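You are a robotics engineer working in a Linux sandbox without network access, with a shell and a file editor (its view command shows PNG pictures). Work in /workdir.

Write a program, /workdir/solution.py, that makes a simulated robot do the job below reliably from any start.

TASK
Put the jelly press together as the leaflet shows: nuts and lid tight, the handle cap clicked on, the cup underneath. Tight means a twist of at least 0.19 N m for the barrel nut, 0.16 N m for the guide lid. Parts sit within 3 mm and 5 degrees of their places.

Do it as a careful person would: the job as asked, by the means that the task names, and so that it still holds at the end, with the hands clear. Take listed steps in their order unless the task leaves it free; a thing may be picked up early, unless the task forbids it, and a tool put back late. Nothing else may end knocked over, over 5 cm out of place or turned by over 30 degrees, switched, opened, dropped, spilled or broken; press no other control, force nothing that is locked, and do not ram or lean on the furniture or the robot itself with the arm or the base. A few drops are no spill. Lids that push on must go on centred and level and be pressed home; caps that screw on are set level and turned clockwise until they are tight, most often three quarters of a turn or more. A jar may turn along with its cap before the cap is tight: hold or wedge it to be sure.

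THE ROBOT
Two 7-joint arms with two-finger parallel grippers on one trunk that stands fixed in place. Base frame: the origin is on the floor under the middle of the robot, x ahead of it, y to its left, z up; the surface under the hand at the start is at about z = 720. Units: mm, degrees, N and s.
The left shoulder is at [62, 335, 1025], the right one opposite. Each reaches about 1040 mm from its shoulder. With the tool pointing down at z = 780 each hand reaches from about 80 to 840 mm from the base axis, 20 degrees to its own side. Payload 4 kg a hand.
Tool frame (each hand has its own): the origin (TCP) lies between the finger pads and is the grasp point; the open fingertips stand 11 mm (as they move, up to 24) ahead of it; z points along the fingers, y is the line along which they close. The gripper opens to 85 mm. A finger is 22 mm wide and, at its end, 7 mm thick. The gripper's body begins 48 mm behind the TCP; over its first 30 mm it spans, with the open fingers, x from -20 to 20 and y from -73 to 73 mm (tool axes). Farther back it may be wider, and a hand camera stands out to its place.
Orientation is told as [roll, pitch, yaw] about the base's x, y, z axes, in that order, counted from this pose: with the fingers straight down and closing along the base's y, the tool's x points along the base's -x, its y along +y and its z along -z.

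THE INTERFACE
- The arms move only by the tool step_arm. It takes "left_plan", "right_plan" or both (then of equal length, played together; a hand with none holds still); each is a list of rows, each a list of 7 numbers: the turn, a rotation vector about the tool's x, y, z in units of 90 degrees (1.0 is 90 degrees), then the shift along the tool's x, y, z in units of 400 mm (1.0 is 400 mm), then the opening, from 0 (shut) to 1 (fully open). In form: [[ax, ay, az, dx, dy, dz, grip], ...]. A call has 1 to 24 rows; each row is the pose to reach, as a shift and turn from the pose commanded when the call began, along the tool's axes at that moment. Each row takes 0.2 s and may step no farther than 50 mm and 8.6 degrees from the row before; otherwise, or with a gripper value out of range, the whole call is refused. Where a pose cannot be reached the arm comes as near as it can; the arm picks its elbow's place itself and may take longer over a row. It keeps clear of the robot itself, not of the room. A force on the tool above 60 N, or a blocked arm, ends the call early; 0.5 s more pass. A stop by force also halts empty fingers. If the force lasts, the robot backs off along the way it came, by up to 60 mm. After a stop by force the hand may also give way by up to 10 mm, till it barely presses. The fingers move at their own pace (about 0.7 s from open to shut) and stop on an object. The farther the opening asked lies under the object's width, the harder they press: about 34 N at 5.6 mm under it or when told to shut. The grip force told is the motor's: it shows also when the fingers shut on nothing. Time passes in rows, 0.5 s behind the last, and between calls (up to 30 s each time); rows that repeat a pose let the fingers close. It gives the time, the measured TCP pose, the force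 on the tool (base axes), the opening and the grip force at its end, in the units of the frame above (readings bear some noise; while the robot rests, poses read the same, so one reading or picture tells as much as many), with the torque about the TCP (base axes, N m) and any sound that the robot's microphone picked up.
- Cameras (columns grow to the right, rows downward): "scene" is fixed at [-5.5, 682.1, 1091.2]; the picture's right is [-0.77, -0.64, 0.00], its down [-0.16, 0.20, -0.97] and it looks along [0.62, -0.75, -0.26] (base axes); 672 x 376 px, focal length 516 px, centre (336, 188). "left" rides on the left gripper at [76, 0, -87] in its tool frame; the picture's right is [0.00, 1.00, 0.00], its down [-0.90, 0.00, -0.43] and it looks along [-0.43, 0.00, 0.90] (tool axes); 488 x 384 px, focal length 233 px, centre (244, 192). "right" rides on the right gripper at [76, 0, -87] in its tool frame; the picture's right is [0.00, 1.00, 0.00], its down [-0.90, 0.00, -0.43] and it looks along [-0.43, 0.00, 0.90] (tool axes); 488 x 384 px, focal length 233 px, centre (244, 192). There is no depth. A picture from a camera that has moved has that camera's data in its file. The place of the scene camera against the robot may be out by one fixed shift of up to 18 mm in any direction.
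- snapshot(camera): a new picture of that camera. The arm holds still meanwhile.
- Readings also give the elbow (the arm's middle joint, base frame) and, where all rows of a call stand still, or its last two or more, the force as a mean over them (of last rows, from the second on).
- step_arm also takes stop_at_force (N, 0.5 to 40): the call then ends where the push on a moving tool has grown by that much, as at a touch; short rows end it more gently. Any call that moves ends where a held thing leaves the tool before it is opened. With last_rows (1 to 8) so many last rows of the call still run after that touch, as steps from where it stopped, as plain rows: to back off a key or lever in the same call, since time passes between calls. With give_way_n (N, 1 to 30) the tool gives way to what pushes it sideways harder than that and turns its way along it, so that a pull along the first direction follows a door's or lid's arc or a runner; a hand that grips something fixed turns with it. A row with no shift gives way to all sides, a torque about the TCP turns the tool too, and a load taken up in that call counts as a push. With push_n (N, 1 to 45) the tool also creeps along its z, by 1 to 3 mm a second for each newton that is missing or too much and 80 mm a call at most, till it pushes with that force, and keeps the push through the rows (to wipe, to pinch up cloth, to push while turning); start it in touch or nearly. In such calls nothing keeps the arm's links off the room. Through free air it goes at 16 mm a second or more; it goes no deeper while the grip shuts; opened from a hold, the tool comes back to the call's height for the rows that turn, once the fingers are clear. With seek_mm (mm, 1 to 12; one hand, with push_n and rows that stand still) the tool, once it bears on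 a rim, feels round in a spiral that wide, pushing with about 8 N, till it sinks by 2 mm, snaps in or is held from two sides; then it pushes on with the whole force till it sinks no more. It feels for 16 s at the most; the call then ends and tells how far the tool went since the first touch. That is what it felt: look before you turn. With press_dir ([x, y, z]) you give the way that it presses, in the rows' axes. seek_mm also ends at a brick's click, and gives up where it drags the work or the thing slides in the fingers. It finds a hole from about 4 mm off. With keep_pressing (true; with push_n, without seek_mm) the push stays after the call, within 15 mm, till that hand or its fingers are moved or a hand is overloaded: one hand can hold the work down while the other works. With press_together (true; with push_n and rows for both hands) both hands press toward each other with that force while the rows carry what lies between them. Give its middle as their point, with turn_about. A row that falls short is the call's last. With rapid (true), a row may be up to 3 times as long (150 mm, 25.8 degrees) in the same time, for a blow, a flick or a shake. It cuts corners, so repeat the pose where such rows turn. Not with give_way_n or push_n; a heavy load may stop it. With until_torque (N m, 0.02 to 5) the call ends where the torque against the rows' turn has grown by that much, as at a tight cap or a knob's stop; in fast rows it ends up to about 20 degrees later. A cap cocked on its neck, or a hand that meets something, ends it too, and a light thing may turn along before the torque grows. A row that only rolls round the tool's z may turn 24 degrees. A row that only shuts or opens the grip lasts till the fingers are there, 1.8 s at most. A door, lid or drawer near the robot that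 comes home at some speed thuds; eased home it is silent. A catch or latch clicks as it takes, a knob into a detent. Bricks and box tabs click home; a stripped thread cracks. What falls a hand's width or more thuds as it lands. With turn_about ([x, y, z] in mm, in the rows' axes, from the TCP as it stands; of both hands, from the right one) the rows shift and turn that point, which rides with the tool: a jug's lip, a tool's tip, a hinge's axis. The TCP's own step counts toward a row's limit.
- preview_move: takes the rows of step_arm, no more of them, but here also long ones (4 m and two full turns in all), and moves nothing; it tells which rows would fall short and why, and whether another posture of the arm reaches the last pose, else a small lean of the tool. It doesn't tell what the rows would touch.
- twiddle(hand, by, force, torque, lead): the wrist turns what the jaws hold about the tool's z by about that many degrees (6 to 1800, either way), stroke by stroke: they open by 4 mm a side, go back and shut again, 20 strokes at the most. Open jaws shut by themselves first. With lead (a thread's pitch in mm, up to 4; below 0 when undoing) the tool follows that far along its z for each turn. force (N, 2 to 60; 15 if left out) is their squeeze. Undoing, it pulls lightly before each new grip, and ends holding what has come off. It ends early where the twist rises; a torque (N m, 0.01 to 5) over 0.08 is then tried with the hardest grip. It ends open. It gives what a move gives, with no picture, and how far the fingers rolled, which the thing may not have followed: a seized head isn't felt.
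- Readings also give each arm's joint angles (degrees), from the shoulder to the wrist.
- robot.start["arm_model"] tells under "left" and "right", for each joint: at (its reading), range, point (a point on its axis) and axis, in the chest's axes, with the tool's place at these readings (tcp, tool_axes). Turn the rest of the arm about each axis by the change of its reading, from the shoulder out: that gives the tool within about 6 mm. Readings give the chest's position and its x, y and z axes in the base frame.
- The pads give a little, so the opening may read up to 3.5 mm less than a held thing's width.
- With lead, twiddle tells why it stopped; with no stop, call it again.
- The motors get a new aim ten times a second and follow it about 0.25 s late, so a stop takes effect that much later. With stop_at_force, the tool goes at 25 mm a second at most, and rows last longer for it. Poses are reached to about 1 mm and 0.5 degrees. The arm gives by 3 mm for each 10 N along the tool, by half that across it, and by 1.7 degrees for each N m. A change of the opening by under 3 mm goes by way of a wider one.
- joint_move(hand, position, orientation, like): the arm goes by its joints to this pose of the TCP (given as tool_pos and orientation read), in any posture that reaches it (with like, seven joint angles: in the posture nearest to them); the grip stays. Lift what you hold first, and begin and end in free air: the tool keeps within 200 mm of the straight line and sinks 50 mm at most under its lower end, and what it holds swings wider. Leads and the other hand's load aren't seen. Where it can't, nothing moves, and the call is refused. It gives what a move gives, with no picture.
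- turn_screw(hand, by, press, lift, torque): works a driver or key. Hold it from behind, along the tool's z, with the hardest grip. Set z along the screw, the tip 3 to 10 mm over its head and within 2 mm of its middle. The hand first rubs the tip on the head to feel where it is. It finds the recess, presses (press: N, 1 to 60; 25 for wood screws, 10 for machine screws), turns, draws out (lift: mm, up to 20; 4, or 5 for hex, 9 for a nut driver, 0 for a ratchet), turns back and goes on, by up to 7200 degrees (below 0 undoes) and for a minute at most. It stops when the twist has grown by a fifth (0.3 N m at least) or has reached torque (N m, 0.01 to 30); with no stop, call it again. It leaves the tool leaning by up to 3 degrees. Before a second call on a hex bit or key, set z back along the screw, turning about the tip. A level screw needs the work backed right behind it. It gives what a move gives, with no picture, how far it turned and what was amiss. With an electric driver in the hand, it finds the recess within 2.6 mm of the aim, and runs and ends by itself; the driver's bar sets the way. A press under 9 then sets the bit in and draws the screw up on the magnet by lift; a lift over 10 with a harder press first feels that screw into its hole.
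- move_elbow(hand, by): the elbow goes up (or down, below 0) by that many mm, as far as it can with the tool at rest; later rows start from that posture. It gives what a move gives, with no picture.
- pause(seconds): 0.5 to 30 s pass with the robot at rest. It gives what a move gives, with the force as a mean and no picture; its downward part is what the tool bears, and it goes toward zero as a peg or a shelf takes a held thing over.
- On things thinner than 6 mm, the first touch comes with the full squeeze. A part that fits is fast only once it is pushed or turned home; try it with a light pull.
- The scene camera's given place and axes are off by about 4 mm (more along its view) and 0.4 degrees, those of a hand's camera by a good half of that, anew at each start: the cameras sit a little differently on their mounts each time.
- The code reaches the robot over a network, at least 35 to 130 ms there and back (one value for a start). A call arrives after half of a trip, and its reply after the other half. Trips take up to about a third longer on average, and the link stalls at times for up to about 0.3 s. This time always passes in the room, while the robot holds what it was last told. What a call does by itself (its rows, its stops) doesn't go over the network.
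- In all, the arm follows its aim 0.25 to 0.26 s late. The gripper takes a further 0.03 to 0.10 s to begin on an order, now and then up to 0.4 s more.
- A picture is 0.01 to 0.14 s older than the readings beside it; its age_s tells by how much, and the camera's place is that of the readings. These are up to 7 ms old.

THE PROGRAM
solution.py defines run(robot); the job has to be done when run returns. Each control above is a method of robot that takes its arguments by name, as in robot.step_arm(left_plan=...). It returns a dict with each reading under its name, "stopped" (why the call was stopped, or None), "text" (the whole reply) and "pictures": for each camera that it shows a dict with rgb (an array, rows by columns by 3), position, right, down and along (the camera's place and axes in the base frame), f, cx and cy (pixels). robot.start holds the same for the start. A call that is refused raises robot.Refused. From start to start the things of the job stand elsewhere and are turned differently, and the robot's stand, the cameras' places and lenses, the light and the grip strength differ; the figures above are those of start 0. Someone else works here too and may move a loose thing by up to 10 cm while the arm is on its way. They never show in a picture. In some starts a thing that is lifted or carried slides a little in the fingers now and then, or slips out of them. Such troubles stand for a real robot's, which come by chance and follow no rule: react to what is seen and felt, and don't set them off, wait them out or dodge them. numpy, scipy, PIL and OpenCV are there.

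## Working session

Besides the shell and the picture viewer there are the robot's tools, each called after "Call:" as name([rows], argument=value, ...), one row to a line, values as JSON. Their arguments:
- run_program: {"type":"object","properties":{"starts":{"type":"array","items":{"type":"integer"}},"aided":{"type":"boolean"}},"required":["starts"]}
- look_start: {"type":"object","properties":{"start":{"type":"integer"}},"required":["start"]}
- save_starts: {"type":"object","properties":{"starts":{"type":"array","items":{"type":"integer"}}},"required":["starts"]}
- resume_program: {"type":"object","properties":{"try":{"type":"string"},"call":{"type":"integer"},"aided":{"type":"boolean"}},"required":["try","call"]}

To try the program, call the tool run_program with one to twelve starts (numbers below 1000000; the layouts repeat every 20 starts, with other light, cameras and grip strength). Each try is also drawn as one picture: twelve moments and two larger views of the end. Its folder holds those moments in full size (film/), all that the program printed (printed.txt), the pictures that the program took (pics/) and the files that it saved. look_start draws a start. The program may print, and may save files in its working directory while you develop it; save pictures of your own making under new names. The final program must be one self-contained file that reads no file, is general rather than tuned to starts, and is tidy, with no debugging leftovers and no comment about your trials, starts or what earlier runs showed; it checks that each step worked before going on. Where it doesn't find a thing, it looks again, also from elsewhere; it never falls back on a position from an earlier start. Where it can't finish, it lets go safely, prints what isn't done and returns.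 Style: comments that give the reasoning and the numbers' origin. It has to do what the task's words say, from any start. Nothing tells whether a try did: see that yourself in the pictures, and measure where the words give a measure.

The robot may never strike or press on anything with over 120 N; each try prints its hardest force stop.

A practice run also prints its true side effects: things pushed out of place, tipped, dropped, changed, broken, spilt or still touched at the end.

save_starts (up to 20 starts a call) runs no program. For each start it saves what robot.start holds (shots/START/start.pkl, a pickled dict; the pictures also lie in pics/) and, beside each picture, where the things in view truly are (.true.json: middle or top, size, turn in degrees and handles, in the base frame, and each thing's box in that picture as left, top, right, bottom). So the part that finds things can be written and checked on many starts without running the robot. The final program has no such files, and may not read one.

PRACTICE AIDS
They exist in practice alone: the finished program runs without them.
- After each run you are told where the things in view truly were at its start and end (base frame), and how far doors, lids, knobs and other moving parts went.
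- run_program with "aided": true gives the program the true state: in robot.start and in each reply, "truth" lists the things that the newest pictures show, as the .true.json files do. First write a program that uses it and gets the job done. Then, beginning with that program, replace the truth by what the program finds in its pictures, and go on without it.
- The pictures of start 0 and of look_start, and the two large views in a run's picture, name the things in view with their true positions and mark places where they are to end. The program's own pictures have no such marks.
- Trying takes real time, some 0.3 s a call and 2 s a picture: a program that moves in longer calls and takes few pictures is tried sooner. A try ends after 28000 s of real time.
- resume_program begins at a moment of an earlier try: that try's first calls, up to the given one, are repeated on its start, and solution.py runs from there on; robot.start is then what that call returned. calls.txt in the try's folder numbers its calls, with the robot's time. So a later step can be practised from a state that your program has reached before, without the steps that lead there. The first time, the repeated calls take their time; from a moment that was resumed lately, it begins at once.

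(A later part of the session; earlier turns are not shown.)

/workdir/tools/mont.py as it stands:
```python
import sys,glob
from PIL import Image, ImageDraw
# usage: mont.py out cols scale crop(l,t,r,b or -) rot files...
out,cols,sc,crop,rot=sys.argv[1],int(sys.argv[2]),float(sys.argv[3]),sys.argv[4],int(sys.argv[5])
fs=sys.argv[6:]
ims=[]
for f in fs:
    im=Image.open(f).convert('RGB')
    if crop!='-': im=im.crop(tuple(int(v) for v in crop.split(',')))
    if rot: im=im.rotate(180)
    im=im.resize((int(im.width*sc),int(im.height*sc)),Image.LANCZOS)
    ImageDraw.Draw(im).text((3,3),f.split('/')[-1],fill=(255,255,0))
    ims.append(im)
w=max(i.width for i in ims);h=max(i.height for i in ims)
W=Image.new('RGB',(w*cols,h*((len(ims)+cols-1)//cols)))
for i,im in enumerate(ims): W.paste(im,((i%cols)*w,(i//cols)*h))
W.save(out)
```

Call:
run_program(starts=[0,1,3,5,9,11,12,13,14,16,18,19], aided=true)

```text
start 0: the program ran to its end; ended at 58 s after 30 calls; force stops 0; side effects: none; picture: runs/011_start0/film.png
truly, at the start (base frame, mm): press stand middle [500.0, 68.0, 779.0], turned -90.0 degrees; catch cup middle [318.0, -54.0, 741.0], turned -17.0 degrees; press barrel middle [525.0, 244.0, 750.0], turned -3.0 degrees; pierced basket middle [354.0, 228.0, 753.0], turned -80.0 degrees; plunger middle [614.0, 166.0, 784.0], turned 71.0 degrees; handle bar middle [345.0, 103.0, 727.0], turned -81.0 degrees; barrel nut middle [634.0, 40.0, 728.0], turned -12.0 degrees; barrel nut middle [287.0, 45.0, 728.0], turned -151.0 degrees; guide lid middle [565.0, -86.0, 736.0], turned 63.0 degrees; handle cap middle [605.0, 113.0, 728.0], turned 19.0 degrees; address label middle [618.0, 376.0, 795.0], turned -90.0 degrees; red tape gun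 middle [422.0, 373.0, 749.0], turned 2.0 degrees; label feeder middle [651.0, 376.0, 757.0], turned -90.0 degrees; brown carton right wall middle [447.0, 546.0, 724.0], turned to 2.0 degrees (shut 90.0, open 0.0); brown carton back wall middle [447.0, 576.0, 731.0], turned to 178.0 degrees (shut 90.0, open 0.0); brown carton back top flap middle [572.0, 576.0, 731.0], turned to 0.0 degrees (shut 90.0, open 0.0)
truly, at the end (base frame, mm): press stand middle [500.0, 68.0, 779.0], turned -90.0 degrees; catch cup middle [318.0, -54.0, 741.0], turned -17.0 degrees; press barrel middle [525.0, 244.0, 750.0], turned -3.0 degrees; pierced basket middle [354.0, 228.0, 753.0], turned -80.0 degrees; plunger middle [614.0, 166.0, 784.0], turned 71.0 degrees; handle bar middle [345.0, 103.0, 727.0], turned -81.0 degrees; barrel nut middle [634.0, 40.0, 728.0], turned -12.0 degrees; barrel nut middle [287.0, 45.0, 728.0], turned -151.0 degrees; guide lid middle [565.0, -86.0, 736.0], turned 63.0 degrees; handle cap middle [605.0, 113.0, 728.0], turned 19.0 degrees; leaflet middle [779.0, 74.0, 853.0], turned -89.0 degrees; red tape gun middle [422.0, 373.0, 749.0], turned 2.0 degrees; brown carton right bottom flap middle [326.0, 546.0, 724.0], turned to -0.0 degrees (shut 90.0, open 0.0); address label middle [618.0, 376.0, 795.0], turned -90.0 degrees; brown carton back bottom flap middle [322.0, 576.0, 731.0], turned to 0.0 degrees (shut 90.0, open 0.0); brown carton back wall middle [447.0, 576.0, 731.0], turned to 178.0 degrees (shut 90.0, open 0.0)
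truly, parts that move: brown carton right wall turns from 90 (shut) to 0 (open) degrees: 2 at the start, 2 to 2 on the way, 2 at the end; brown carton back wall turns from 90 (shut) to 0 (open) degrees: 178 at the start, 178 to 178 on the way, 178 at the end; brown carton back top flap turns from 90 (shut) to 0 (open) degrees: 0 at the start, 0 to 0 on the way, 0 at the end; brown carton right bottom flap turns from 90 (shut) to 0 (open) degrees: -0 at the start, -0 to -0 on the way, -0 at the end; brown carton back bottom flap turns from 90 (shut) to 0 (open) degrees: 0 at the start, 0 to 0 on the way, 0 at the end

start 1: the program ran to its end; ended at 54 s after 29 calls; force stops 0; side effects: none; picture: runs/011_start1/film.png
truly, at the start (base frame, mm): press stand middle [578.0, 13.0, 779.0], turned -135.0 degrees; catch cup middle [419.0, -51.0, 741.0], turned 130.0 degrees; press barrel middle [728.0, 92.0, 750.0], turned -57.0 degrees; pierced basket middle [543.0, 153.0, 753.0], turned -101.0 degrees; plunger middle [594.0, -163.0, 784.0], turned 75.0 degrees; handle bar middle [488.0, 215.0, 727.0], turned -145.0 degrees; barrel nut middle [602.0, 234.0, 728.0], turned -164.0 degrees; barrel nut middle [402.0, 87.0, 728.0], turned -84.0 degrees; guide lid middle [508.0, -150.0, 736.0], turned 42.0 degrees; handle cap middle [351.0, 44.0, 728.0], turned 104.0 degrees; leaflet middle [775.0, -170.0, 853.0], turned -135.0 degrees; red tape gun middle [739.0, 284.0, 749.0], turned -43.0 degrees
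truly, at the end (base frame, mm): press stand middle [578.0, 13.0, 779.0], turned -135.0 degrees; catch cup middle [419.0, -51.0, 741.0], turned 130.0 degrees; press barrel middle [728.0, 92.0, 750.0], turned -57.0 degrees; pierced basket middle [543.0, 153.0, 753.0], turned -101.0 degrees; plunger middle [594.0, -163.0, 784.0], turned 75.0 degrees; handle bar middle [488.0, 215.0, 727.0], turned -145.0 degrees; barrel nut middle [602.0, 234.0, 728.0], turned -164.0 degrees; barrel nut middle [402.0, 87.0, 728.0], turned -84.0 degrees; guide lid middle [508.0, -150.0, 736.0], turned 42.0 degrees; handle cap middle [351.0, 44.0, 728.0], turned 104.0 degrees; leaflet middle [775.0, -170.0, 853.0], turned -135.0 degrees; address label middle [880.0, 147.0, 795.0], turned -135.0 degrees; red tape gun middle [739.0, 284.0, 749.0], turned -43.0 degrees; label feeder middle [903.0, 124.0, 757.0], turned -135.0 degrees

start 3: the program ran to its end; ended at 51 s after 29 calls; force stops 0; side effects: none; picture: runs/011_start3/film.png
truly, at the start (base frame, mm): press stand middle [568.0, 15.0, 779.0], turned 94.0 degrees; catch cup middle [411.0, -147.0, 741.0], turned 78.0 degrees; press barrel middle [547.0, 200.0, 750.0], turned -5.0 degrees; pierced basket middle [366.0, 208.0, 753.0], turned -120.0 degrees; plunger middle [531.0, -146.0, 784.0], turned -110.0 degrees; handle bar middle [372.0, 44.0, 727.0], turned -88.0 degrees; barrel nut middle [420.0, -13.0, 728.0], turned -126.0 degrees; barrel nut middle [445.0, 119.0, 728.0], turned -100.0 degrees; guide lid middle [698.0, -171.0, 736.0], turned -80.0 degrees; handle cap middle [362.0, -54.0, 728.0], turned -137.0 degrees; red tape gun middle [471.0, 323.0, 749.0], turned 2.0 degrees; address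 label middle [668.0, 326.0, 795.0], turned -90.0 degrees; label feeder middle [701.0, 326.0, 757.0], turned -90.0 degrees; brown carton right wall middle [497.0, 496.0, 724.0], turned to 2.0 degrees (shut 90.0, open 0.0); brown carton right top flap middle [618.0, 496.0, 724.0], turned to -0.0 degrees (shut 90.0, open 0.0); brown carton back wall middle [497.0, 526.0, 731.0], turned to 178.0 degrees (shut 90.0, open 0.0)
truly, at the end (base frame, mm): press stand middle [568.0, 15.0, 779.0], turned 94.0 degrees; catch cup middle [411.0, -147.0, 741.0], turned 78.0 degrees; press barrel middle [547.0, 200.0, 750.0], turned -5.0 degrees; pierced basket middle [366.0, 208.0, 753.0], turned -120.0 degrees; plunger middle [531.0, -146.0, 784.0], turned -110.0 degrees; handle bar middle [372.0, 44.0, 727.0], turned -88.0 degrees; barrel nut middle [420.0, -13.0, 728.0], turned -126.0 degrees; barrel nut middle [445.0, 119.0, 728.0], turned -100.0 degrees; guide lid middle [698.0, -171.0, 736.0], turned -80.0 degrees; handle cap middle [362.0, -54.0, 728.0], turned -137.0 degrees; leaflet middle [856.0, 36.0, 853.0], turned -91.0 degrees; brown carton back bottom flap middle [371.0, 526.0, 731.0], turned to 0.0 degrees (shut 90.0, open 0.0); address label middle [668.0, 326.0, 795.0], turned -90.0 degrees; red tape gun middle [471.0, 323.0, 749.0], turned 2.0 degrees; label feeder middle [701.0, 326.0, 757.0], turned -90.0 degrees; brown carton back wall middle [497.0, 526.0, 731.0], turned to 178.0 degrees (shut 90.0, open 0.0)
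truly, parts that move: brown carton right wall turns from 90 (shut) to 0 (open) degrees: 2 at the start, 2 to 2 on the way, 2 at the end; brown carton right top flap turns from 90 (shut) to 0 (open) degrees: -0 at the start, -0 to -0 on the way, -0 at the end; brown carton back wall turns from 90 (shut) to 0 (open) degrees: 178 at the start, 178 to 178 on the way, 178 at the end; brown carton back bottom flap turns from 90 (shut) to 0 (open) degrees: 0 at the start, 0 to 0 on the way, 0 at the end

start 5: the program ran to its end; ended at 50 s after 30 calls; force stops 0; side effects: none; picture: runs/011_start5/film.png
truly, at the start (base frame, mm): press stand middle [544.0, 57.0, 779.0], turned 179.0 degrees; catch cup middle [314.0, -35.0, 741.0], turned -4.0 degrees; press barrel middle [575.0, 223.0, 750.0], turned -27.0 degrees; pierced basket middle [378.0, 113.0, 753.0], turned 146.0 degrees; plunger middle [404.0, -54.0, 784.0], turned 56.0 degrees; handle bar middle [284.0, 91.0, 727.0], turned -94.0 degrees; barrel nut middle [355.0, 202.0, 728.0], turned 45.0 degrees; barrel nut middle [437.0, -120.0, 728.0], turned -57.0 degrees; guide lid middle [588.0, -83.0, 736.0], turned 35.0 degrees; handle cap middle [308.0, 229.0, 728.0], turned -38.0 degrees; red tape gun middle [422.0, 373.0, 749.0], turned 2.0 degrees; address label middle [618.0, 376.0, 795.0], turned -90.0 degrees
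truly, at the end (base frame, mm): press stand middle [544.0, 57.0, 779.0], turned 179.0 degrees; catch cup middle [314.0, -35.0, 741.0], turned -4.0 degrees; press barrel middle [575.0, 223.0, 750.0], turned -27.0 degrees; pierced basket middle [378.0, 113.0, 753.0], turned 146.0 degrees; plunger middle [404.0, -54.0, 784.0], turned 56.0 degrees; handle bar middle [284.0, 91.0, 727.0], turned -94.0 degrees; barrel nut middle [355.0, 202.0, 728.0], turned 45.0 degrees; barrel nut middle [437.0, -120.0, 728.0], turned -57.0 degrees; guide lid middle [588.0, -83.0, 736.0], turned 35.0 degrees; handle cap middle [308.0, 229.0, 728.0], turned -38.0 degrees; leaflet middle [777.0, 77.0, 853.0], turned -93.0 degrees; red tape gun middle [422.0, 373.0, 749.0], turned 2.0 degrees; address label middle [618.0, 376.0, 795.0], turned -90.0 degrees; brown carton right bottom flap middle [326.0, 546.0, 724.0], turned to -0.0 degrees (shut 90.0, open 0.0); brown carton back bottom flap middle [322.0, 576.0, 731.0], turned to 0.0 degrees (shut 90.0, open 0.0); label feeder middle [651.0, 376.0, 757.0], turned -90.0 degrees
truly, parts that move: brown carton right wall turns from 90 (shut) to 0 (open) degrees: 2 at the start, 2 to 2 on the way, 2 at the end; brown carton right bottom flap turns from 90 (shut) to 0 (open) degrees: -0 at the start, -0 to -0 on the way, -0 at the end; brown carton back bottom flap turns from 90 (shut) to 0 (open) degrees: 0 at the start, 0 to 0 on the way, 0 at the end; brown carton back wall turns from 90 (shut) to 0 (open) degrees: 178 at the start, 178 to 178 on the way, 178 at the end

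start 9: the program ran to its end; ended at 50 s after 29 calls; force stops 0; side effects: none; picture: runs/011_start9/film.png
truly, at the start (base frame, mm): press stand middle [504.0, 135.0, 779.0], turned -79.0 degrees; catch cup middle [334.0, -18.0, 741.0], turned -128.0 degrees; press barrel middle [474.0, 290.0, 750.0], turned 0.0 degrees; pierced basket middle [316.0, 317.0, 753.0], turned -85.0 degrees; plunger middle [436.0, -23.0, 784.0], turned 164.0 degrees; handle bar middle [361.0, 106.0, 727.0], turned -76.0 degrees; barrel nut middle [630.0, 103.0, 728.0], turned 0.0 degrees; barrel nut middle [320.0, 242.0, 728.0], turned 155.0 degrees; guide lid middle [573.0, -34.0, 736.0], turned -69.0 degrees; handle cap middle [361.0, 190.0, 728.0], turned 127.0 degrees; red tape gun middle [421.0, 423.0, 749.0], turned 2.0 degrees; address label middle [618.0, 426.0, 795.0], turned -90.0 degrees; label feeder middle [651.0, 426.0, 757.0], turned -90.0 degrees; leaflet middle [769.0, 128.0, 853.0], turned -90.0 degrees; brown carton right wall middle [447.0, 596.0, 724.0], turned to 2.0 degrees (shut 90.0, open 0.0)
truly, at the end (base frame, mm): press stand middle [504.0, 135.0, 779.0], turned -79.0 degrees; catch cup middle [334.0, -18.0, 741.0], turned -128.0 degrees; press barrel middle [474.0, 290.0, 750.0], turned 0.0 degrees; pierced basket middle [316.0, 317.0, 753.0], turned -85.0 degrees; plunger middle [436.0, -23.0, 784.0], turned 164.0 degrees; handle bar middle [361.0, 106.0, 727.0], turned -76.0 degrees; barrel nut middle [630.0, 103.0, 728.0], turned 0.0 degrees; barrel nut middle [320.0, 242.0, 728.0], turned 155.0 degrees; guide lid middle [573.0, -34.0, 736.0], turned -69.0 degrees; handle cap middle [361.0, 190.0, 728.0], turned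 127.0 degrees; leaflet middle [769.0, 128.0, 853.0], turned -90.0 degrees; red tape gun middle [421.0, 423.0, 749.0], turned 2.0 degrees; address label middle [618.0, 426.0, 795.0], turned -90.0 degrees; label feeder middle [651.0, 426.0, 757.0], turned -90.0 degrees; brown carton right bottom flap middle [325.0, 596.0, 724.0], turned to -0.0 degrees (shut 90.0, open 0.0); brown carton back bottom flap middle [321.0, 626.0, 731.0], turned to 0.0 degrees (shut 90.0, open 0.0)
truly, parts that move: brown carton right wall turns from 90 (shut) to 0 (open) degrees: 2 at the start, 2 to 2 on the way, 2 at the end; brown carton right bottom flap turns from 90 (shut) to 0 (open) degrees: -0 at the start, -0 to -0 on the way, -0 at the end; brown carton back bottom flap turns from 90 (shut) to 0 (open) degrees: 0 at the start, 0 to 0 on the way, 0 at the end; brown carton back wall turns from 90 (shut) to 0 (open) degrees: 178 at the start, 178 to 178 on the way, 178 at the end

start 11: the program ran to its end; ended at 52 s after 29 calls; force stops 0; side effects: none; picture: runs/011_start11/film.png
truly, at the start (base frame, mm): press stand middle [584.0, 99.0, 779.0], turned -90.0 degrees; catch cup middle [436.0, -40.0, 741.0], turned 33.0 degrees; press barrel middle [588.0, -42.0, 750.0], turned -6.0 degrees; pierced basket middle [454.0, 175.0, 753.0], turned 178.0 degrees; plunger middle [733.0, -15.0, 784.0], turned 27.0 degrees; handle bar middle [558.0, 267.0, 727.0], turned 9.0 degrees; barrel nut middle [397.0, 139.0, 728.0], turned -67.0 degrees; barrel nut middle [644.0, 304.0, 728.0], turned 174.0 degrees; guide lid middle [668.0, 234.0, 736.0], turned -96.0 degrees; handle cap middle [477.0, 238.0, 728.0], turned -141.0 degrees; red tape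 gun middle [522.0, 423.0, 749.0], turned 2.0 degrees; address label middle [718.0, 426.0, 795.0], turned -90.0 degrees; label feeder middle [751.0, 426.0, 757.0], turned -90.0 degrees
truly, at the end (base frame, mm): press stand middle [584.0, 99.0, 779.0], turned -90.0 degrees; catch cup middle [436.0, -40.0, 741.0], turned 33.0 degrees; press barrel middle [588.0, -42.0, 750.0], turned -6.0 degrees; pierced basket middle [454.0, 175.0, 753.0], turned 178.0 degrees; plunger middle [733.0, -15.0, 784.0], turned 27.0 degrees; handle bar middle [558.0, 267.0, 727.0], turned 9.0 degrees; barrel nut middle [397.0, 139.0, 728.0], turned -67.0 degrees; barrel nut middle [644.0, 304.0, 728.0], turned 174.0 degrees; guide lid middle [668.0, 234.0, 736.0], turned -96.0 degrees; handle cap middle [477.0, 238.0, 728.0], turned -141.0 degrees; leaflet middle [888.0, 132.0, 853.0], turned -88.0 degrees; red tape gun middle [522.0, 423.0, 749.0], turned 2.0 degrees; address label middle [718.0, 426.0, 795.0], turned -90.0 degrees; brown carton right bottom flap middle [426.0, 596.0, 724.0], turned to -0.0 degrees (shut 90.0, open 0.0); brown carton back bottom flap middle [422.0, 626.0, 731.0], turned to 0.0 degrees (shut 90.0, open 0.0); label feeder middle [751.0, 426.0, 757.0], turned -90.0 degrees
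truly, parts that move: brown carton right bottom flap turns from 90 (shut) to 0 (open) degrees: -0 at the start, -0 to -0 on the way, -0 at the end; brown carton back bottom flap turns from 90 (shut) to 0 (open) degrees: 0 at the start, 0 to 0 on the way, 0 at the end

start 12: the program ran to its end; ended at 58 s after 29 calls; force stops 0; side effects: none; picture: runs/011_start12/film.png
truly, at the start (base frame, mm): press stand middle [638.0, 119.0, 779.0], turned -83.0 degrees; catch cup middle [479.0, -29.0, 741.0], turned -86.0 degrees; press barrel middle [645.0, 295.0, 750.0], turned -9.0 degrees; pierced basket middle [470.0, 170.0, 753.0], turned 145.0 degrees; plunger middle [392.0, 175.0, 784.0], turned -39.0 degrees; handle bar middle [404.0, 80.0, 727.0], turned 29.0 degrees; barrel nut middle [455.0, 295.0, 728.0], turned -136.0 degrees; barrel nut middle [480.0, 91.0, 728.0], turned 16.0 degrees; guide lid middle [635.0, -50.0, 736.0], turned -173.0 degrees; handle cap middle [435.0, 248.0, 728.0], turned 19.0 degrees; red tape gun middle [522.0, 423.0, 749.0], turned 2.0 degrees; address label middle [718.0, 426.0, 795.0], turned -90.0 degrees; brown carton right bottom flap middle [426.0, 596.0, 724.0], turned to -0.0 degrees (shut 90.0, open 0.0); brown carton right wall middle [547.0, 596.0, 724.0], turned to 2.0 degrees (shut 90.0, open 0.0); label feeder middle [751.0, 426.0, 757.0], turned -90.0 degrees; brown carton back bottom flap middle [422.0, 626.0, 731.0], turned to 0.0 degrees (shut 90.0, open 0.0)
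truly, at the end (base frame, mm): press stand middle [638.0, 119.0, 779.0], turned -83.0 degrees; catch cup middle [479.0, -29.0, 741.0], turned -86.0 degrees; press barrel middle [645.0, 295.0, 750.0], turned -9.0 degrees; pierced basket middle [470.0, 170.0, 753.0], turned 145.0 degrees; plunger middle [392.0, 175.0, 784.0], turned -39.0 degrees; handle bar middle [404.0, 80.0, 727.0], turned 29.0 degrees; barrel nut middle [455.0, 295.0, 728.0], turned -136.0 degrees; barrel nut middle [480.0, 91.0, 728.0], turned 16.0 degrees; guide lid middle [635.0, -50.0, 736.0], turned -173.0 degrees; handle cap middle [435.0, 248.0, 728.0], turned 19.0 degrees; leaflet middle [848.0, 138.0, 853.0], turned -90.0 degrees; address label middle [718.0, 426.0, 795.0], turned -90.0 degrees; red tape gun middle [522.0, 423.0, 749.0], turned 2.0 degrees; label feeder middle [751.0, 426.0, 757.0], turned -90.0 degrees; brown carton back bottom flap middle [422.0, 626.0, 731.0], turned to 0.0 degrees (shut 90.0, open 0.0)
truly, parts that move: brown carton right bottom flap turns from 90 (shut) to 0 (open) degrees: -0 at the start, -0 to -0 on the way, -0 at the end; brown carton right wall turns from 90 (shut) to 0 (open) degrees: 2 at the start, 2 to 2 on the way, 2 at the end; brown carton back bottom flap turns from 90 (shut) to 0 (open) degrees: 0 at the start, 0 to 0 on the way, 0 at the end

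start 13: the program ran to its end; ended at 55 s after 29 calls; force stops 0; side effects: none; picture: runs/011_start13/film.png
truly, at the start (base frame, mm): press stand middle [628.0, 129.0, 779.0], turned -88.0 degrees; catch cup middle [469.0, -30.0, 741.0], turned -90.0 degrees; press barrel middle [641.0, 297.0, 750.0], turned 1.0 degrees; pierced basket middle [435.0, 310.0, 753.0], turned -167.0 degrees; plunger middle [503.0, 49.0, 784.0], turned -67.0 degrees; handle bar middle [416.0, 65.0, 727.0], turned 95.0 degrees; barrel nut middle [504.0, 304.0, 728.0], turned -34.0 degrees; barrel nut middle [616.0, -48.0, 728.0], turned 112.0 degrees; guide lid middle [700.0, -15.0, 736.0], turned -178.0 degrees; handle cap middle [505.0, 150.0, 728.0], turned -88.0 degrees; red tape gun middle [522.0, 423.0, 749.0], turned 2.0 degrees; address label middle [718.0, 426.0, 795.0], turned -90.0 degrees; label feeder middle [751.0, 426.0, 757.0], turned -90.0 degrees; brown carton right bottom flap middle [426.0, 596.0, 724.0], turned to -0.0 degrees (shut 90.0, open 0.0); brown carton right wall middle [547.0, 596.0, 724.0], turned to 2.0 degrees (shut 90.0, open 0.0); brown carton back wall middle [547.0, 626.0, 731.0], turned to 178.0 degrees (shut 90.0, open 0.0)
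truly, at the end (base frame, mm): press stand middle [628.0, 129.0, 779.0], turned -88.0 degrees; catch cup middle [469.0, -30.0, 741.0], turned -90.0 degrees; press barrel middle [641.0, 297.0, 750.0], turned 1.0 degrees; pierced basket middle [435.0, 310.0, 753.0], turned -167.0 degrees; plunger middle [503.0, 49.0, 784.0], turned -67.0 degrees; handle bar middle [416.0, 65.0, 727.0], turned 95.0 degrees; barrel nut middle [504.0, 304.0, 728.0], turned -34.0 degrees; barrel nut middle [616.0, -48.0, 728.0], turned 112.0 degrees; guide lid middle [700.0, -15.0, 736.0], turned -178.0 degrees; handle cap middle [505.0, 150.0, 728.0], turned -88.0 degrees; leaflet middle [859.0, 134.0, 853.0], turned -93.0 degrees; address label middle [718.0, 426.0, 795.0], turned -90.0 degrees; red tape gun middle [522.0, 423.0, 749.0], turned 2.0 degrees; label feeder middle [751.0, 426.0, 757.0], turned -90.0 degrees; brown carton back bottom flap middle [422.0, 626.0, 731.0], turned to 0.0 degrees (shut 90.0, open 0.0)
truly, parts that move: brown carton right bottom flap turns from 90 (shut) to 0 (open) degrees: -0 at the start, -0 to -0 on the way, -0 at the end; brown carton right wall turns from 90 (shut) to 0 (open) degrees: 2 at the start, 2 to 2 on the way, 2 at the end; brown carton back wall turns from 90 (shut) to 0 (open) degrees: 178 at the start, 178 to 178 on the way, 178 at the end; brown carton back bottom flap turns from 90 (shut) to 0 (open) degrees: 0 at the start, 0 to 0 on the way, 0 at the end

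start 14: the program ran to its end; ended at 55 s after 29 calls; force stops 0; side effects: none; picture: runs/011_start14/film.png
truly, at the start (base frame, mm): press stand middle [468.0, -52.0, 779.0], turned -77.0 degrees; catch cup middle [395.0, -223.0, 741.0], turned -89.0 degrees; press barrel middle [564.0, 123.0, 750.0], turned 17.0 degrees; pierced basket middle [368.0, 107.0, 753.0], turned 41.0 degrees; plunger middle [622.0, -24.0, 784.0], turned -20.0 degrees; handle bar middle [297.0, -123.0, 727.0], turned 125.0 degrees; barrel nut middle [312.0, -21.0, 728.0], turned 136.0 degrees; barrel nut middle [604.0, -92.0, 728.0], turned -143.0 degrees; guide lid middle [580.0, -203.0, 736.0], turned -105.0 degrees; handle cap middle [290.0, 133.0, 728.0], turned 117.0 degrees; address label middle [618.0, 276.0, 795.0], turned -90.0 degrees; red tape gun middle [421.0, 273.0, 749.0], turned 2.0 degrees; label feeder middle [651.0, 276.0, 757.0], turned -90.0 degrees; leaflet middle [781.0, -16.0, 853.0], turned -91.0 degrees; brown carton right top flap middle [568.0, 446.0, 724.0], turned to -0.0 degrees (shut 90.0, open 0.0); brown carton right wall middle [447.0, 446.0, 724.0], turned to 2.0 degrees (shut 90.0, open 0.0)
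truly, at the end (base frame, mm): press stand middle [468.0, -52.0, 779.0], turned -77.0 degrees; catch cup middle [395.0, -223.0, 741.0], turned -89.0 degrees; press barrel middle [564.0, 123.0, 750.0], turned 17.0 degrees; pierced basket middle [368.0, 107.0, 753.0], turned 41.0 degrees; plunger middle [622.0, -24.0, 784.0], turned -20.0 degrees; handle bar middle [297.0, -123.0, 727.0], turned 125.0 degrees; barrel nut middle [312.0, -21.0, 728.0], turned 136.0 degrees; barrel nut middle [604.0, -92.0, 728.0], turned -143.0 degrees; guide lid middle [580.0, -203.0, 736.0], turned -105.0 degrees; handle cap middle [290.0, 133.0, 728.0], turned 117.0 degrees; leaflet middle [781.0, -16.0, 853.0], turned -91.0 degrees; brown carton back bottom flap middle [321.0, 476.0, 731.0], turned to 0.0 degrees (shut 90.0, open 0.0); brown carton right bottom flap middle [325.0, 446.0, 724.0], turned to -0.0 degrees (shut 90.0, open 0.0); brown carton back wall middle [447.0, 476.0, 731.0], turned to 178.0 degrees (shut 90.0, open 0.0); brown carton right wall middle [447.0, 446.0, 724.0], turned to 2.0 degrees (shut 90.0, open 0.0); red tape gun middle [421.0, 273.0, 749.0], turned 2.0 degrees
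truly, parts that move: brown carton right top flap turns from 90 (shut) to 0 (open) degrees: -0 at the start, -0 to -0 on the way, -0 at the end; brown carton right wall turns from 90 (shut) to 0 (open) degrees: 2 at the start, 2 to 2 on the way, 2 at the end; brown carton back top flap turns from 90 (shut) to 0 (open) degrees: 0 at the start, 0 to 0 on the way, 0 at the end; brown carton right bottom flap turns from 90 (shut) to 0 (open) degrees: -0 at the start, -0 to -0 on the way, -0 at the end; brown carton back bottom flap turns from 90 (shut) to 0 (open) degrees: 0 at the start, 0 to 0 on the way, 0 at the end; brown carton back wall turns from 90 (shut) to 0 (open) degrees: 178 at the start, 178 to 178 on the way, 178 at the end; brown carton left bottom flap turns from 90 (shut) to 0 (open) degrees: 0 at the start, 0 to 0 on the way, 0 at the end

start 16: the program ran to its end; ended at 49 s after 29 calls; force stops 0; side effects: none; picture: runs/011_start16/film.png
truly, at the start (base frame, mm): press stand middle [518.0, 22.0, 779.0], turned -173.0 degrees; catch cup middle [358.0, -136.0, 741.0], turned -92.0 degrees; press barrel middle [428.0, 182.0, 750.0], turned -159.0 degrees; pierced basket middle [363.0, 30.0, 753.0], turned 135.0 degrees; plunger middle [491.0, -122.0, 784.0], turned 96.0 degrees; handle bar middle [441.0, -138.0, 727.0], turned 89.0 degrees; barrel nut middle [293.0, 50.0, 728.0], turned -156.0 degrees; barrel nut middle [315.0, 105.0, 728.0], turned -23.0 degrees; guide lid middle [585.0, -154.0, 736.0], turned 26.0 degrees; handle cap middle [396.0, -67.0, 728.0], turned 156.0 degrees; address label middle [618.0, 326.0, 795.0], turned -90.0 degrees; red tape gun middle [422.0, 323.0, 749.0], turned 2.0 degrees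; label feeder middle [651.0, 326.0, 757.0], turned -90.0 degrees; leaflet middle [748.0, 37.0, 853.0], turned -90.0 degrees; brown carton right wall middle [447.0, 496.0, 724.0], turned to 2.0 degrees (shut 90.0, open 0.0); brown carton right top flap middle [568.0, 496.0, 724.0], turned to -0.0 degrees (shut 90.0, open 0.0)
truly, at the end (base frame, mm): press stand middle [518.0, 22.0, 779.0], turned -173.0 degrees; catch cup middle [358.0, -136.0, 741.0], turned -92.0 degrees; press barrel middle [428.0, 182.0, 750.0], turned -159.0 degrees; pierced basket middle [363.0, 30.0, 753.0], turned 135.0 degrees; plunger middle [491.0, -122.0, 784.0], turned 96.0 degrees; handle bar middle [441.0, -138.0, 727.0], turned 89.0 degrees; barrel nut middle [293.0, 50.0, 728.0], turned -156.0 degrees; barrel nut middle [315.0, 105.0, 728.0], turned -23.0 degrees; guide lid middle [585.0, -154.0, 736.0], turned 26.0 degrees; handle cap middle [396.0, -67.0, 728.0], turned 156.0 degrees; leaflet middle [748.0, 37.0, 853.0], turned -90.0 degrees; address label middle [618.0, 326.0, 795.0], turned -90.0 degrees; red tape gun middle [422.0, 323.0, 749.0], turned 2.0 degrees; brown carton right bottom flap middle [326.0, 496.0, 724.0], turned to -0.0 degrees (shut 90.0, open 0.0); brown carton back bottom flap middle [322.0, 526.0, 731.0], turned to 0.0 degrees (shut 90.0, open 0.0); brown carton back wall middle [447.0, 526.0, 731.0], turned to 178.0 degrees (shut 90.0, open 0.0)
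truly, parts that move: brown carton right wall turns from 90 (shut) to 0 (open) degrees: 2 at the start, 2 to 2 on the way, 2 at the end; brown carton right top flap turns from 90 (shut) to 0 (open) degrees: -0 at the start, -0 to -0 on the way, -0 at the end; brown carton right bottom flap turns from 90 (shut) to 0 (open) degrees: -0 at the start, -0 to -0 on the way, -0 at the end; brown carton back bottom flap turns from 90 (shut) to 0 (open) degrees: 0 at the start, 0 to 0 on the way, 0 at the end; brown carton back wall turns from 90 (shut) to 0 (open) degrees: 178 at the start, 178 to 178 on the way, 178 at the end; brown carton back top flap turns from 90 (shut) to 0 (open) degrees: 0 at the start, 0 to 0 on the way, 0 at the end

start 18: the program ran to its end; ended at 51 s after 29 calls; force stops 0; side effects: none; picture: runs/011_start18/film.png
truly, at the start (base frame, mm): press stand middle [450.0, -32.0, 779.0], turned -90.0 degrees; catch cup middle [296.0, -143.0, 741.0], turned -95.0 degrees; press barrel middle [477.0, 135.0, 750.0], turned 18.0 degrees; pierced basket middle [263.0, 153.0, 753.0], turned -24.0 degrees; plunger middle [425.0, -184.0, 784.0], turned 31.0 degrees; handle bar middle [265.0, -22.0, 727.0], turned -84.0 degrees; barrel nut middle [572.0, -56.0, 728.0], turned 155.0 degrees; barrel nut middle [336.0, -74.0, 728.0], turned 131.0 degrees; guide lid middle [554.0, -174.0, 736.0], turned 49.0 degrees; handle cap middle [576.0, 14.0, 728.0], turned 178.0 degrees; address label middle [568.0, 276.0, 795.0], turned -90.0 degrees; leaflet middle [719.0, -28.0, 853.0], turned -90.0 degrees; red tape gun middle [371.0, 273.0, 749.0], turned 2.0 degrees; label feeder middle [601.0, 276.0, 757.0], turned -90.0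 degrees
truly, at the end (base frame, mm): press stand middle [450.0, -32.0, 779.0], turned -90.0 degrees; catch cup middle [296.0, -143.0, 741.0], turned -95.0 degrees; press barrel middle [477.0, 135.0, 750.0], turned 18.0 degrees; pierced basket middle [263.0, 153.0, 753.0], turned -24.0 degrees; plunger middle [425.0, -184.0, 784.0], turned 31.0 degrees; handle bar middle [265.0, -22.0, 727.0], turned -84.0 degrees; barrel nut middle [572.0, -56.0, 728.0], turned 155.0 degrees; barrel nut middle [336.0, -74.0, 728.0], turned 131.0 degrees; guide lid middle [554.0, -174.0, 736.0], turned 49.0 degrees; handle cap middle [576.0, 14.0, 728.0], turned 178.0 degrees; leaflet middle [719.0, -28.0, 853.0], turned -90.0 degrees; brown carton back bottom flap middle [271.0, 476.0, 731.0], turned to 0.0 degrees (shut 90.0, open 0.0); brown carton back wall middle [397.0, 476.0, 731.0], turned to 178.0 degrees (shut 90.0, open 0.0); brown carton right bottom flap middle [275.0, 446.0, 724.0], turned to -0.0 degrees (shut 90.0, open 0.0); brown carton right wall middle [397.0, 446.0, 724.0], turned to 2.0 degrees (shut 90.0, open 0.0); red tape gun middle [371.0, 273.0, 749.0], turned 2.0 degrees
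truly, parts that move: brown carton right top flap turns from 90 (shut) to 0 (open) degrees: -0 at the start, -0 to -0 on the way, -0 at the end; brown carton back top flap turns from 90 (shut) to 0 (open) degrees: 0 at the start, 0 to 0 on the way, 0 at the end; brown carton right wall turns from 90 (shut) to 0 (open) degrees: 2 at the start, 2 to 2 on the way, 2 at the end; brown carton right bottom flap turns from 90 (shut) to 0 (open) degrees: -0 at the start, -0 to -0 on the way, -0 at the end; brown carton back bottom flap turns from 90 (shut) to 0 (open) degrees: 0 at the start, 0 to 0 on the way, 0 at the end; brown carton back wall turns from 90 (shut) to 0 (open) degrees: 178 at the start, 178 to 178 on the way, 178 at the end

start 19: the program ran to its end; ended at 55 s after 29 calls; force stops 0; side effects: none; picture: runs/011_start19/film.png
truly, at the start (base frame, mm): press stand middle [576.0, 17.0, 779.0], turned -138.0 degrees; catch cup middle [375.0, 35.0, 741.0], turned 118.0 degrees; press barrel middle [699.0, 139.0, 750.0], turned -56.0 degrees; pierced basket middle [601.0, 252.0, 753.0], turned 54.0 degrees; plunger middle [736.0, -27.0, 784.0], turned 73.0 degrees; handle bar middle [444.0, 115.0, 727.0], turned 149.0 degrees; barrel nut middle [422.0, -37.0, 728.0], turned 40.0 degrees; barrel nut middle [506.0, 191.0, 728.0], turned -27.0 degrees; guide lid middle [570.0, -196.0, 736.0], turned 46.0 degrees; handle cap middle [477.0, 155.0, 728.0], turned 19.0 degrees; leaflet middle [796.0, -184.0, 853.0], turned -136.0 degrees
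truly, at the end (base frame, mm): press stand middle [576.0, 17.0, 779.0], turned -138.0 degrees; catch cup middle [375.0, 35.0, 741.0], turned 118.0 degrees; press barrel middle [699.0, 139.0, 750.0], turned -56.0 degrees; pierced basket middle [601.0, 252.0, 753.0], turned 54.0 degrees; plunger middle [736.0, -27.0, 784.0], turned 73.0 degrees; handle bar middle [444.0, 115.0, 727.0], turned 149.0 degrees; barrel nut middle [422.0, -37.0, 728.0], turned 40.0 degrees; barrel nut middle [506.0, 191.0, 728.0], turned -27.0 degrees; guide lid middle [570.0, -196.0, 736.0], turned 46.0 degrees; handle cap middle [477.0, 155.0, 728.0], turned 19.0 degrees; leaflet middle [796.0, -184.0, 853.0], turned -136.0 degrees; address label middle [880.0, 147.0, 795.0], turned -135.0 degrees; red tape gun middle [739.0, 284.0, 749.0], turned -43.0 degrees; label feeder middle [903.0, 124.0, 757.0], turned -135.0 degrees
```

```bash
cd /workdir; ls runs/011_start0 runs/011_start0/pics; cat runs/011_start0/log.txt runs/011_start13/log.txt | cut -c1-200
```

```text
runs/011_start0:
calls.txt
film
film.png
log.txt
pics
printed.txt
solution.py
truth.pkl

runs/011_start0/pics:
000_left.json
000_left.png
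000_right.json
000_right.png
000_scene.json
000_scene.png
008_left.json
008_left.png
010_left.json
010_left.png
012_left.json
012_left.png
015_left.json
015_left.png
017_left.json
017_left.png
020_left.json
020_left.png
026_right.json
026_right.png
029_right.json
029_right.png
031_right.json
031_right.png
034_right.json
034_right.png
036_right.json
036_right.png
039_right.json
039_right.png
  err [-0.5 -0.4  0.2] 0.24 roll -73 None
  err [-0.2 -0.2  1. ] 0.37 roll 148 None
far left 18.9 [ 559.8  229.8 1081. ] [-0.3 -0.1 19.8] [ -6.3  31.1 -33.4  63.   16.4  90.  137.2] [ 268.6  360.1 1386.9]
  err [0.5 0.3 0.3] 0.35 roll 144 None
near left 20.6 [ 340.5  200.3 1080.3] [ 0.2  0.2 10.2] [-15.4   1.5 -40.6  99.1   1.   80.  144.3] [  66.1  338.8 1444.5]
  err [ 0.7  0.2 -0.5] 0.35 roll 126 None
ring left 22.6 [461.5  61.4 949.5] [  0.2 -11.8  12.8] [ 15.   28.7 -36.7  95.1  31.8  59.3 103.7] [ 255.   284.6 1397.4]
  err [ 0.   0.8 -0.4] 0.16 roll 47 None
ring left 25.9 [496.8  39.6 909.6] [-1.000e-01  1.010e+01  1.031e+02] [ 16.2  33.5 -20.3  90.2   5.3  50.7  41.1] [ 281.1  272.9 1373.9]
  err [-0.  -0.6 -0.3] 0.34 roll -47 None
ring left 28.9 [519.2  74.2 949.7] [-1.000e-01  1.030e+01 -1.671e+02] [ 40.   29.   10.3  87.3   2.7  56.7 -45.5] [ 218.1  204.7 1390.7]
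  err [-0.2 -0.2  0.5] 0.41 roll -126 None
ring left 32.2 [483.   97.  910.5] [  0.3 -12.2 -76.8] [  39.    27.5   23.7  100.7  -27.6   50.3 -104.3] [ 217.7  211.  1395.3]
  err [-0.8  0.3  0.1] 0.34 roll -126 None
  err [2.  0.4 0.5] 0.36 roll -72 None
  err [-1.  -0.1 -0.2] 0.22 roll 137 None
far right 44.6 [ 559.  -120.1 1079.8] [  0.    0.2 -20.1] [  7.2  36.6 -34.9  54.3  19.8  94.2 124.9] [ 306.3 -303.3 1363.9]
  err [-0.6 -0.6 -0.7] 0.22 roll 130 None
near right 46.5 [ 339.4 -100.6 1079.3] [ -0.1  -0.2 -10. ] [  2.6  10.8 -44.3  91.7   7.9  80.6 122.3] [ 136.3 -335.6 1438.3]
  err [-0.   1.1 -0.1] 0.15 roll 128 None
ring right 48.5 [460.   70.  949.9] [ -0.1 -12.1  -1.7] [ 30.   38.9 -36.3  78.1  35.6  66.9 105.8] [ 287.7 -207.8 1353.1]
  err [ 1.3 -0.5  0.5] 0.11 roll 47 None
ring right 51.7 [492.2  97.5 910.5] [  0.1  10.  -91.8] [ 29.7  43.9 -22.   70.7   9.5  60.4  39.1] [ 315.  -191.6 1331.2]
  err [ 0.  -0.5  0. ] 0.2 roll -47 None
ring right 54.8 [520.   66.6 950. ] [  0.    9.8 178.2] [ 47.9  39.7   7.2  67.6   2.4  65.8 -45.3] [ 245.5 -133.5 1347.7]
  err [ 0.8 -0.7  0.3] 0.17 roll -128 None
ring right 58.0 [489.9  37.3 910.3] [  0.1 -12.1  88.3] [  46.7   36.9   19.6   83.1  -26.1   57.7 -109.8] [ 239.6 -149.  1362. ]
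{"right joints allow a turn about the tool's z of": [80.0, -350.0]}
  err [0.  0.6 0.1] 0.46 roll -72 None
  err [-2.  -1.8  2.7] 0.36 roll 148 None
far left 9.7 [ 558.   228.2 1082.7] [ 0.   0.3 19.8] [-13.3  35.5 -51.5  62.1  26.9  93.6 129.6] [ 291.3  393.1 1369.4]
  err [ 1.3  0.8 -2.6] 0.59 roll 145 None
near left 11.4 [ 341.3  200.8 1077.4] [ 0.1 -0.5 10.3] [-38.1   3.1 -65.   99.5   3.3  78.9 142.2] [  67.6  348.8 1444.8]
  err [ 1.4  1.3 -1.8] 0.44 roll 128 None
ring left 13.7 [592.2 117.3 948.2] [  0.1 -11.6  24.7] [  4.5  41.5 -41.6  76.1  39.3  69.3 104.4] [ 337.3  315.2 1342.5]
  err [ 0.1 -0.8 -1.6] 0.17 roll 47 None
ring left 16.9 [630.7 100.6 908.4] [1.000e-01 1.010e+01 1.148e+02] [  5.   45.8 -26.7  68.8  13.6  61.5  36.4] [ 358.9  306.9 1322. ]
  err [ 0.2 -0.7  0.2] 0.34 roll -47 None
ring left 20.4 [645.4 140.6 950.2] [   0.3   10.  -154.9] [ 22.   40.7   1.4  65.8   6.7  66.5 -48.4] [ 315.8  230.4 1343.9]
  err [ 0.4 -0.4 -0.7] 0.3 roll -128 None
ring left 23.8 [605.8 155.5 909.3] [  0.  -11.8 -64.9] [  21.1   37.5   14.6   81.2  -22.1   57.3 -113.7] [ 302.2  243.8 1356.8]
  err [ 0.7 -0.8  0.4] 0.26 roll -128 None
  err [-0.8  1.1 -0.6] 0.1 roll -73 None
  err [ 0.  -0.2 -1.4] 0.3 roll 137 None
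far right 36.4 [ 560.  -120.2 1078.6] [ -0.2   0.2 -20.1] [ 10.7  35.4 -26.5  54.3  15.   93.4 128. ] [ 301.6 -291.  1370. ]
  err [ 0.8  0.1 -1.2] 0.22 roll 130 None
near right 38.8 [ 340.8  -99.9 1078.8] [ 0.2  0.  -9.9] [  9.3   9.7 -35.4  91.7   5.5  80.3 124.9] [ 125.4 -326.1 1439.3]
  err [ 1.3 -0.8  0.2] 0.21 roll 129 None
ring right 42.1 [589.4 130.6 950.2] [  0.1 -12.   -5.4] [ 37.8  57.  -26.1  36.9  31.9  82.7 120.7] [ 339.5 -119.2 1254.7]
  err [-0.1  0.3 -0.5] 0.22 roll 46 None
ring right 47.2 [597.1 140.2 909.5] [  0.   10.2 -95.1] [ 34.9  60.  -11.1  34.9   2.5  78.4  44.6] [ 360.8 -126.1 1238.1]
  err [0.7 0.2 0.6] 0.24 roll -46 None
ring right 51.2 [618.5  99.8 950.6] [1.000e-01 1.020e+01 1.749e+02] [ 43.6  56.5  11.2  33.9  -2.3  82.7 -43. ] [ 319.   -92.6 1256.2]
  err [-0.2 -0.7  0.2] 0.23 roll -129 None
ring right 54.5 [615.1  98.1 910.2] [  0.2 -11.9  84.7] [  37.    56.    11.1   42.8  -19.5   75.4 -122.7] [ 342.8 -122.7 1261.9]
{"right joints allow a turn about the tool's z of": [60.0, -320.0]}
```

```bash
cd /workdir
python tools/mont.py view/a.png 4 1 - 1 $(ls runs/011_start18/pics/*.png | grep -v 000_); python tools/mont.py view/b.png 4 1 - 1 $(for s in 1 3 12 14; do ls runs/011_start$s/pics/*.png | grep -v 000_ | sed -n '1p;2p;7p;8p'; done)
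```

```text
(no output)
```

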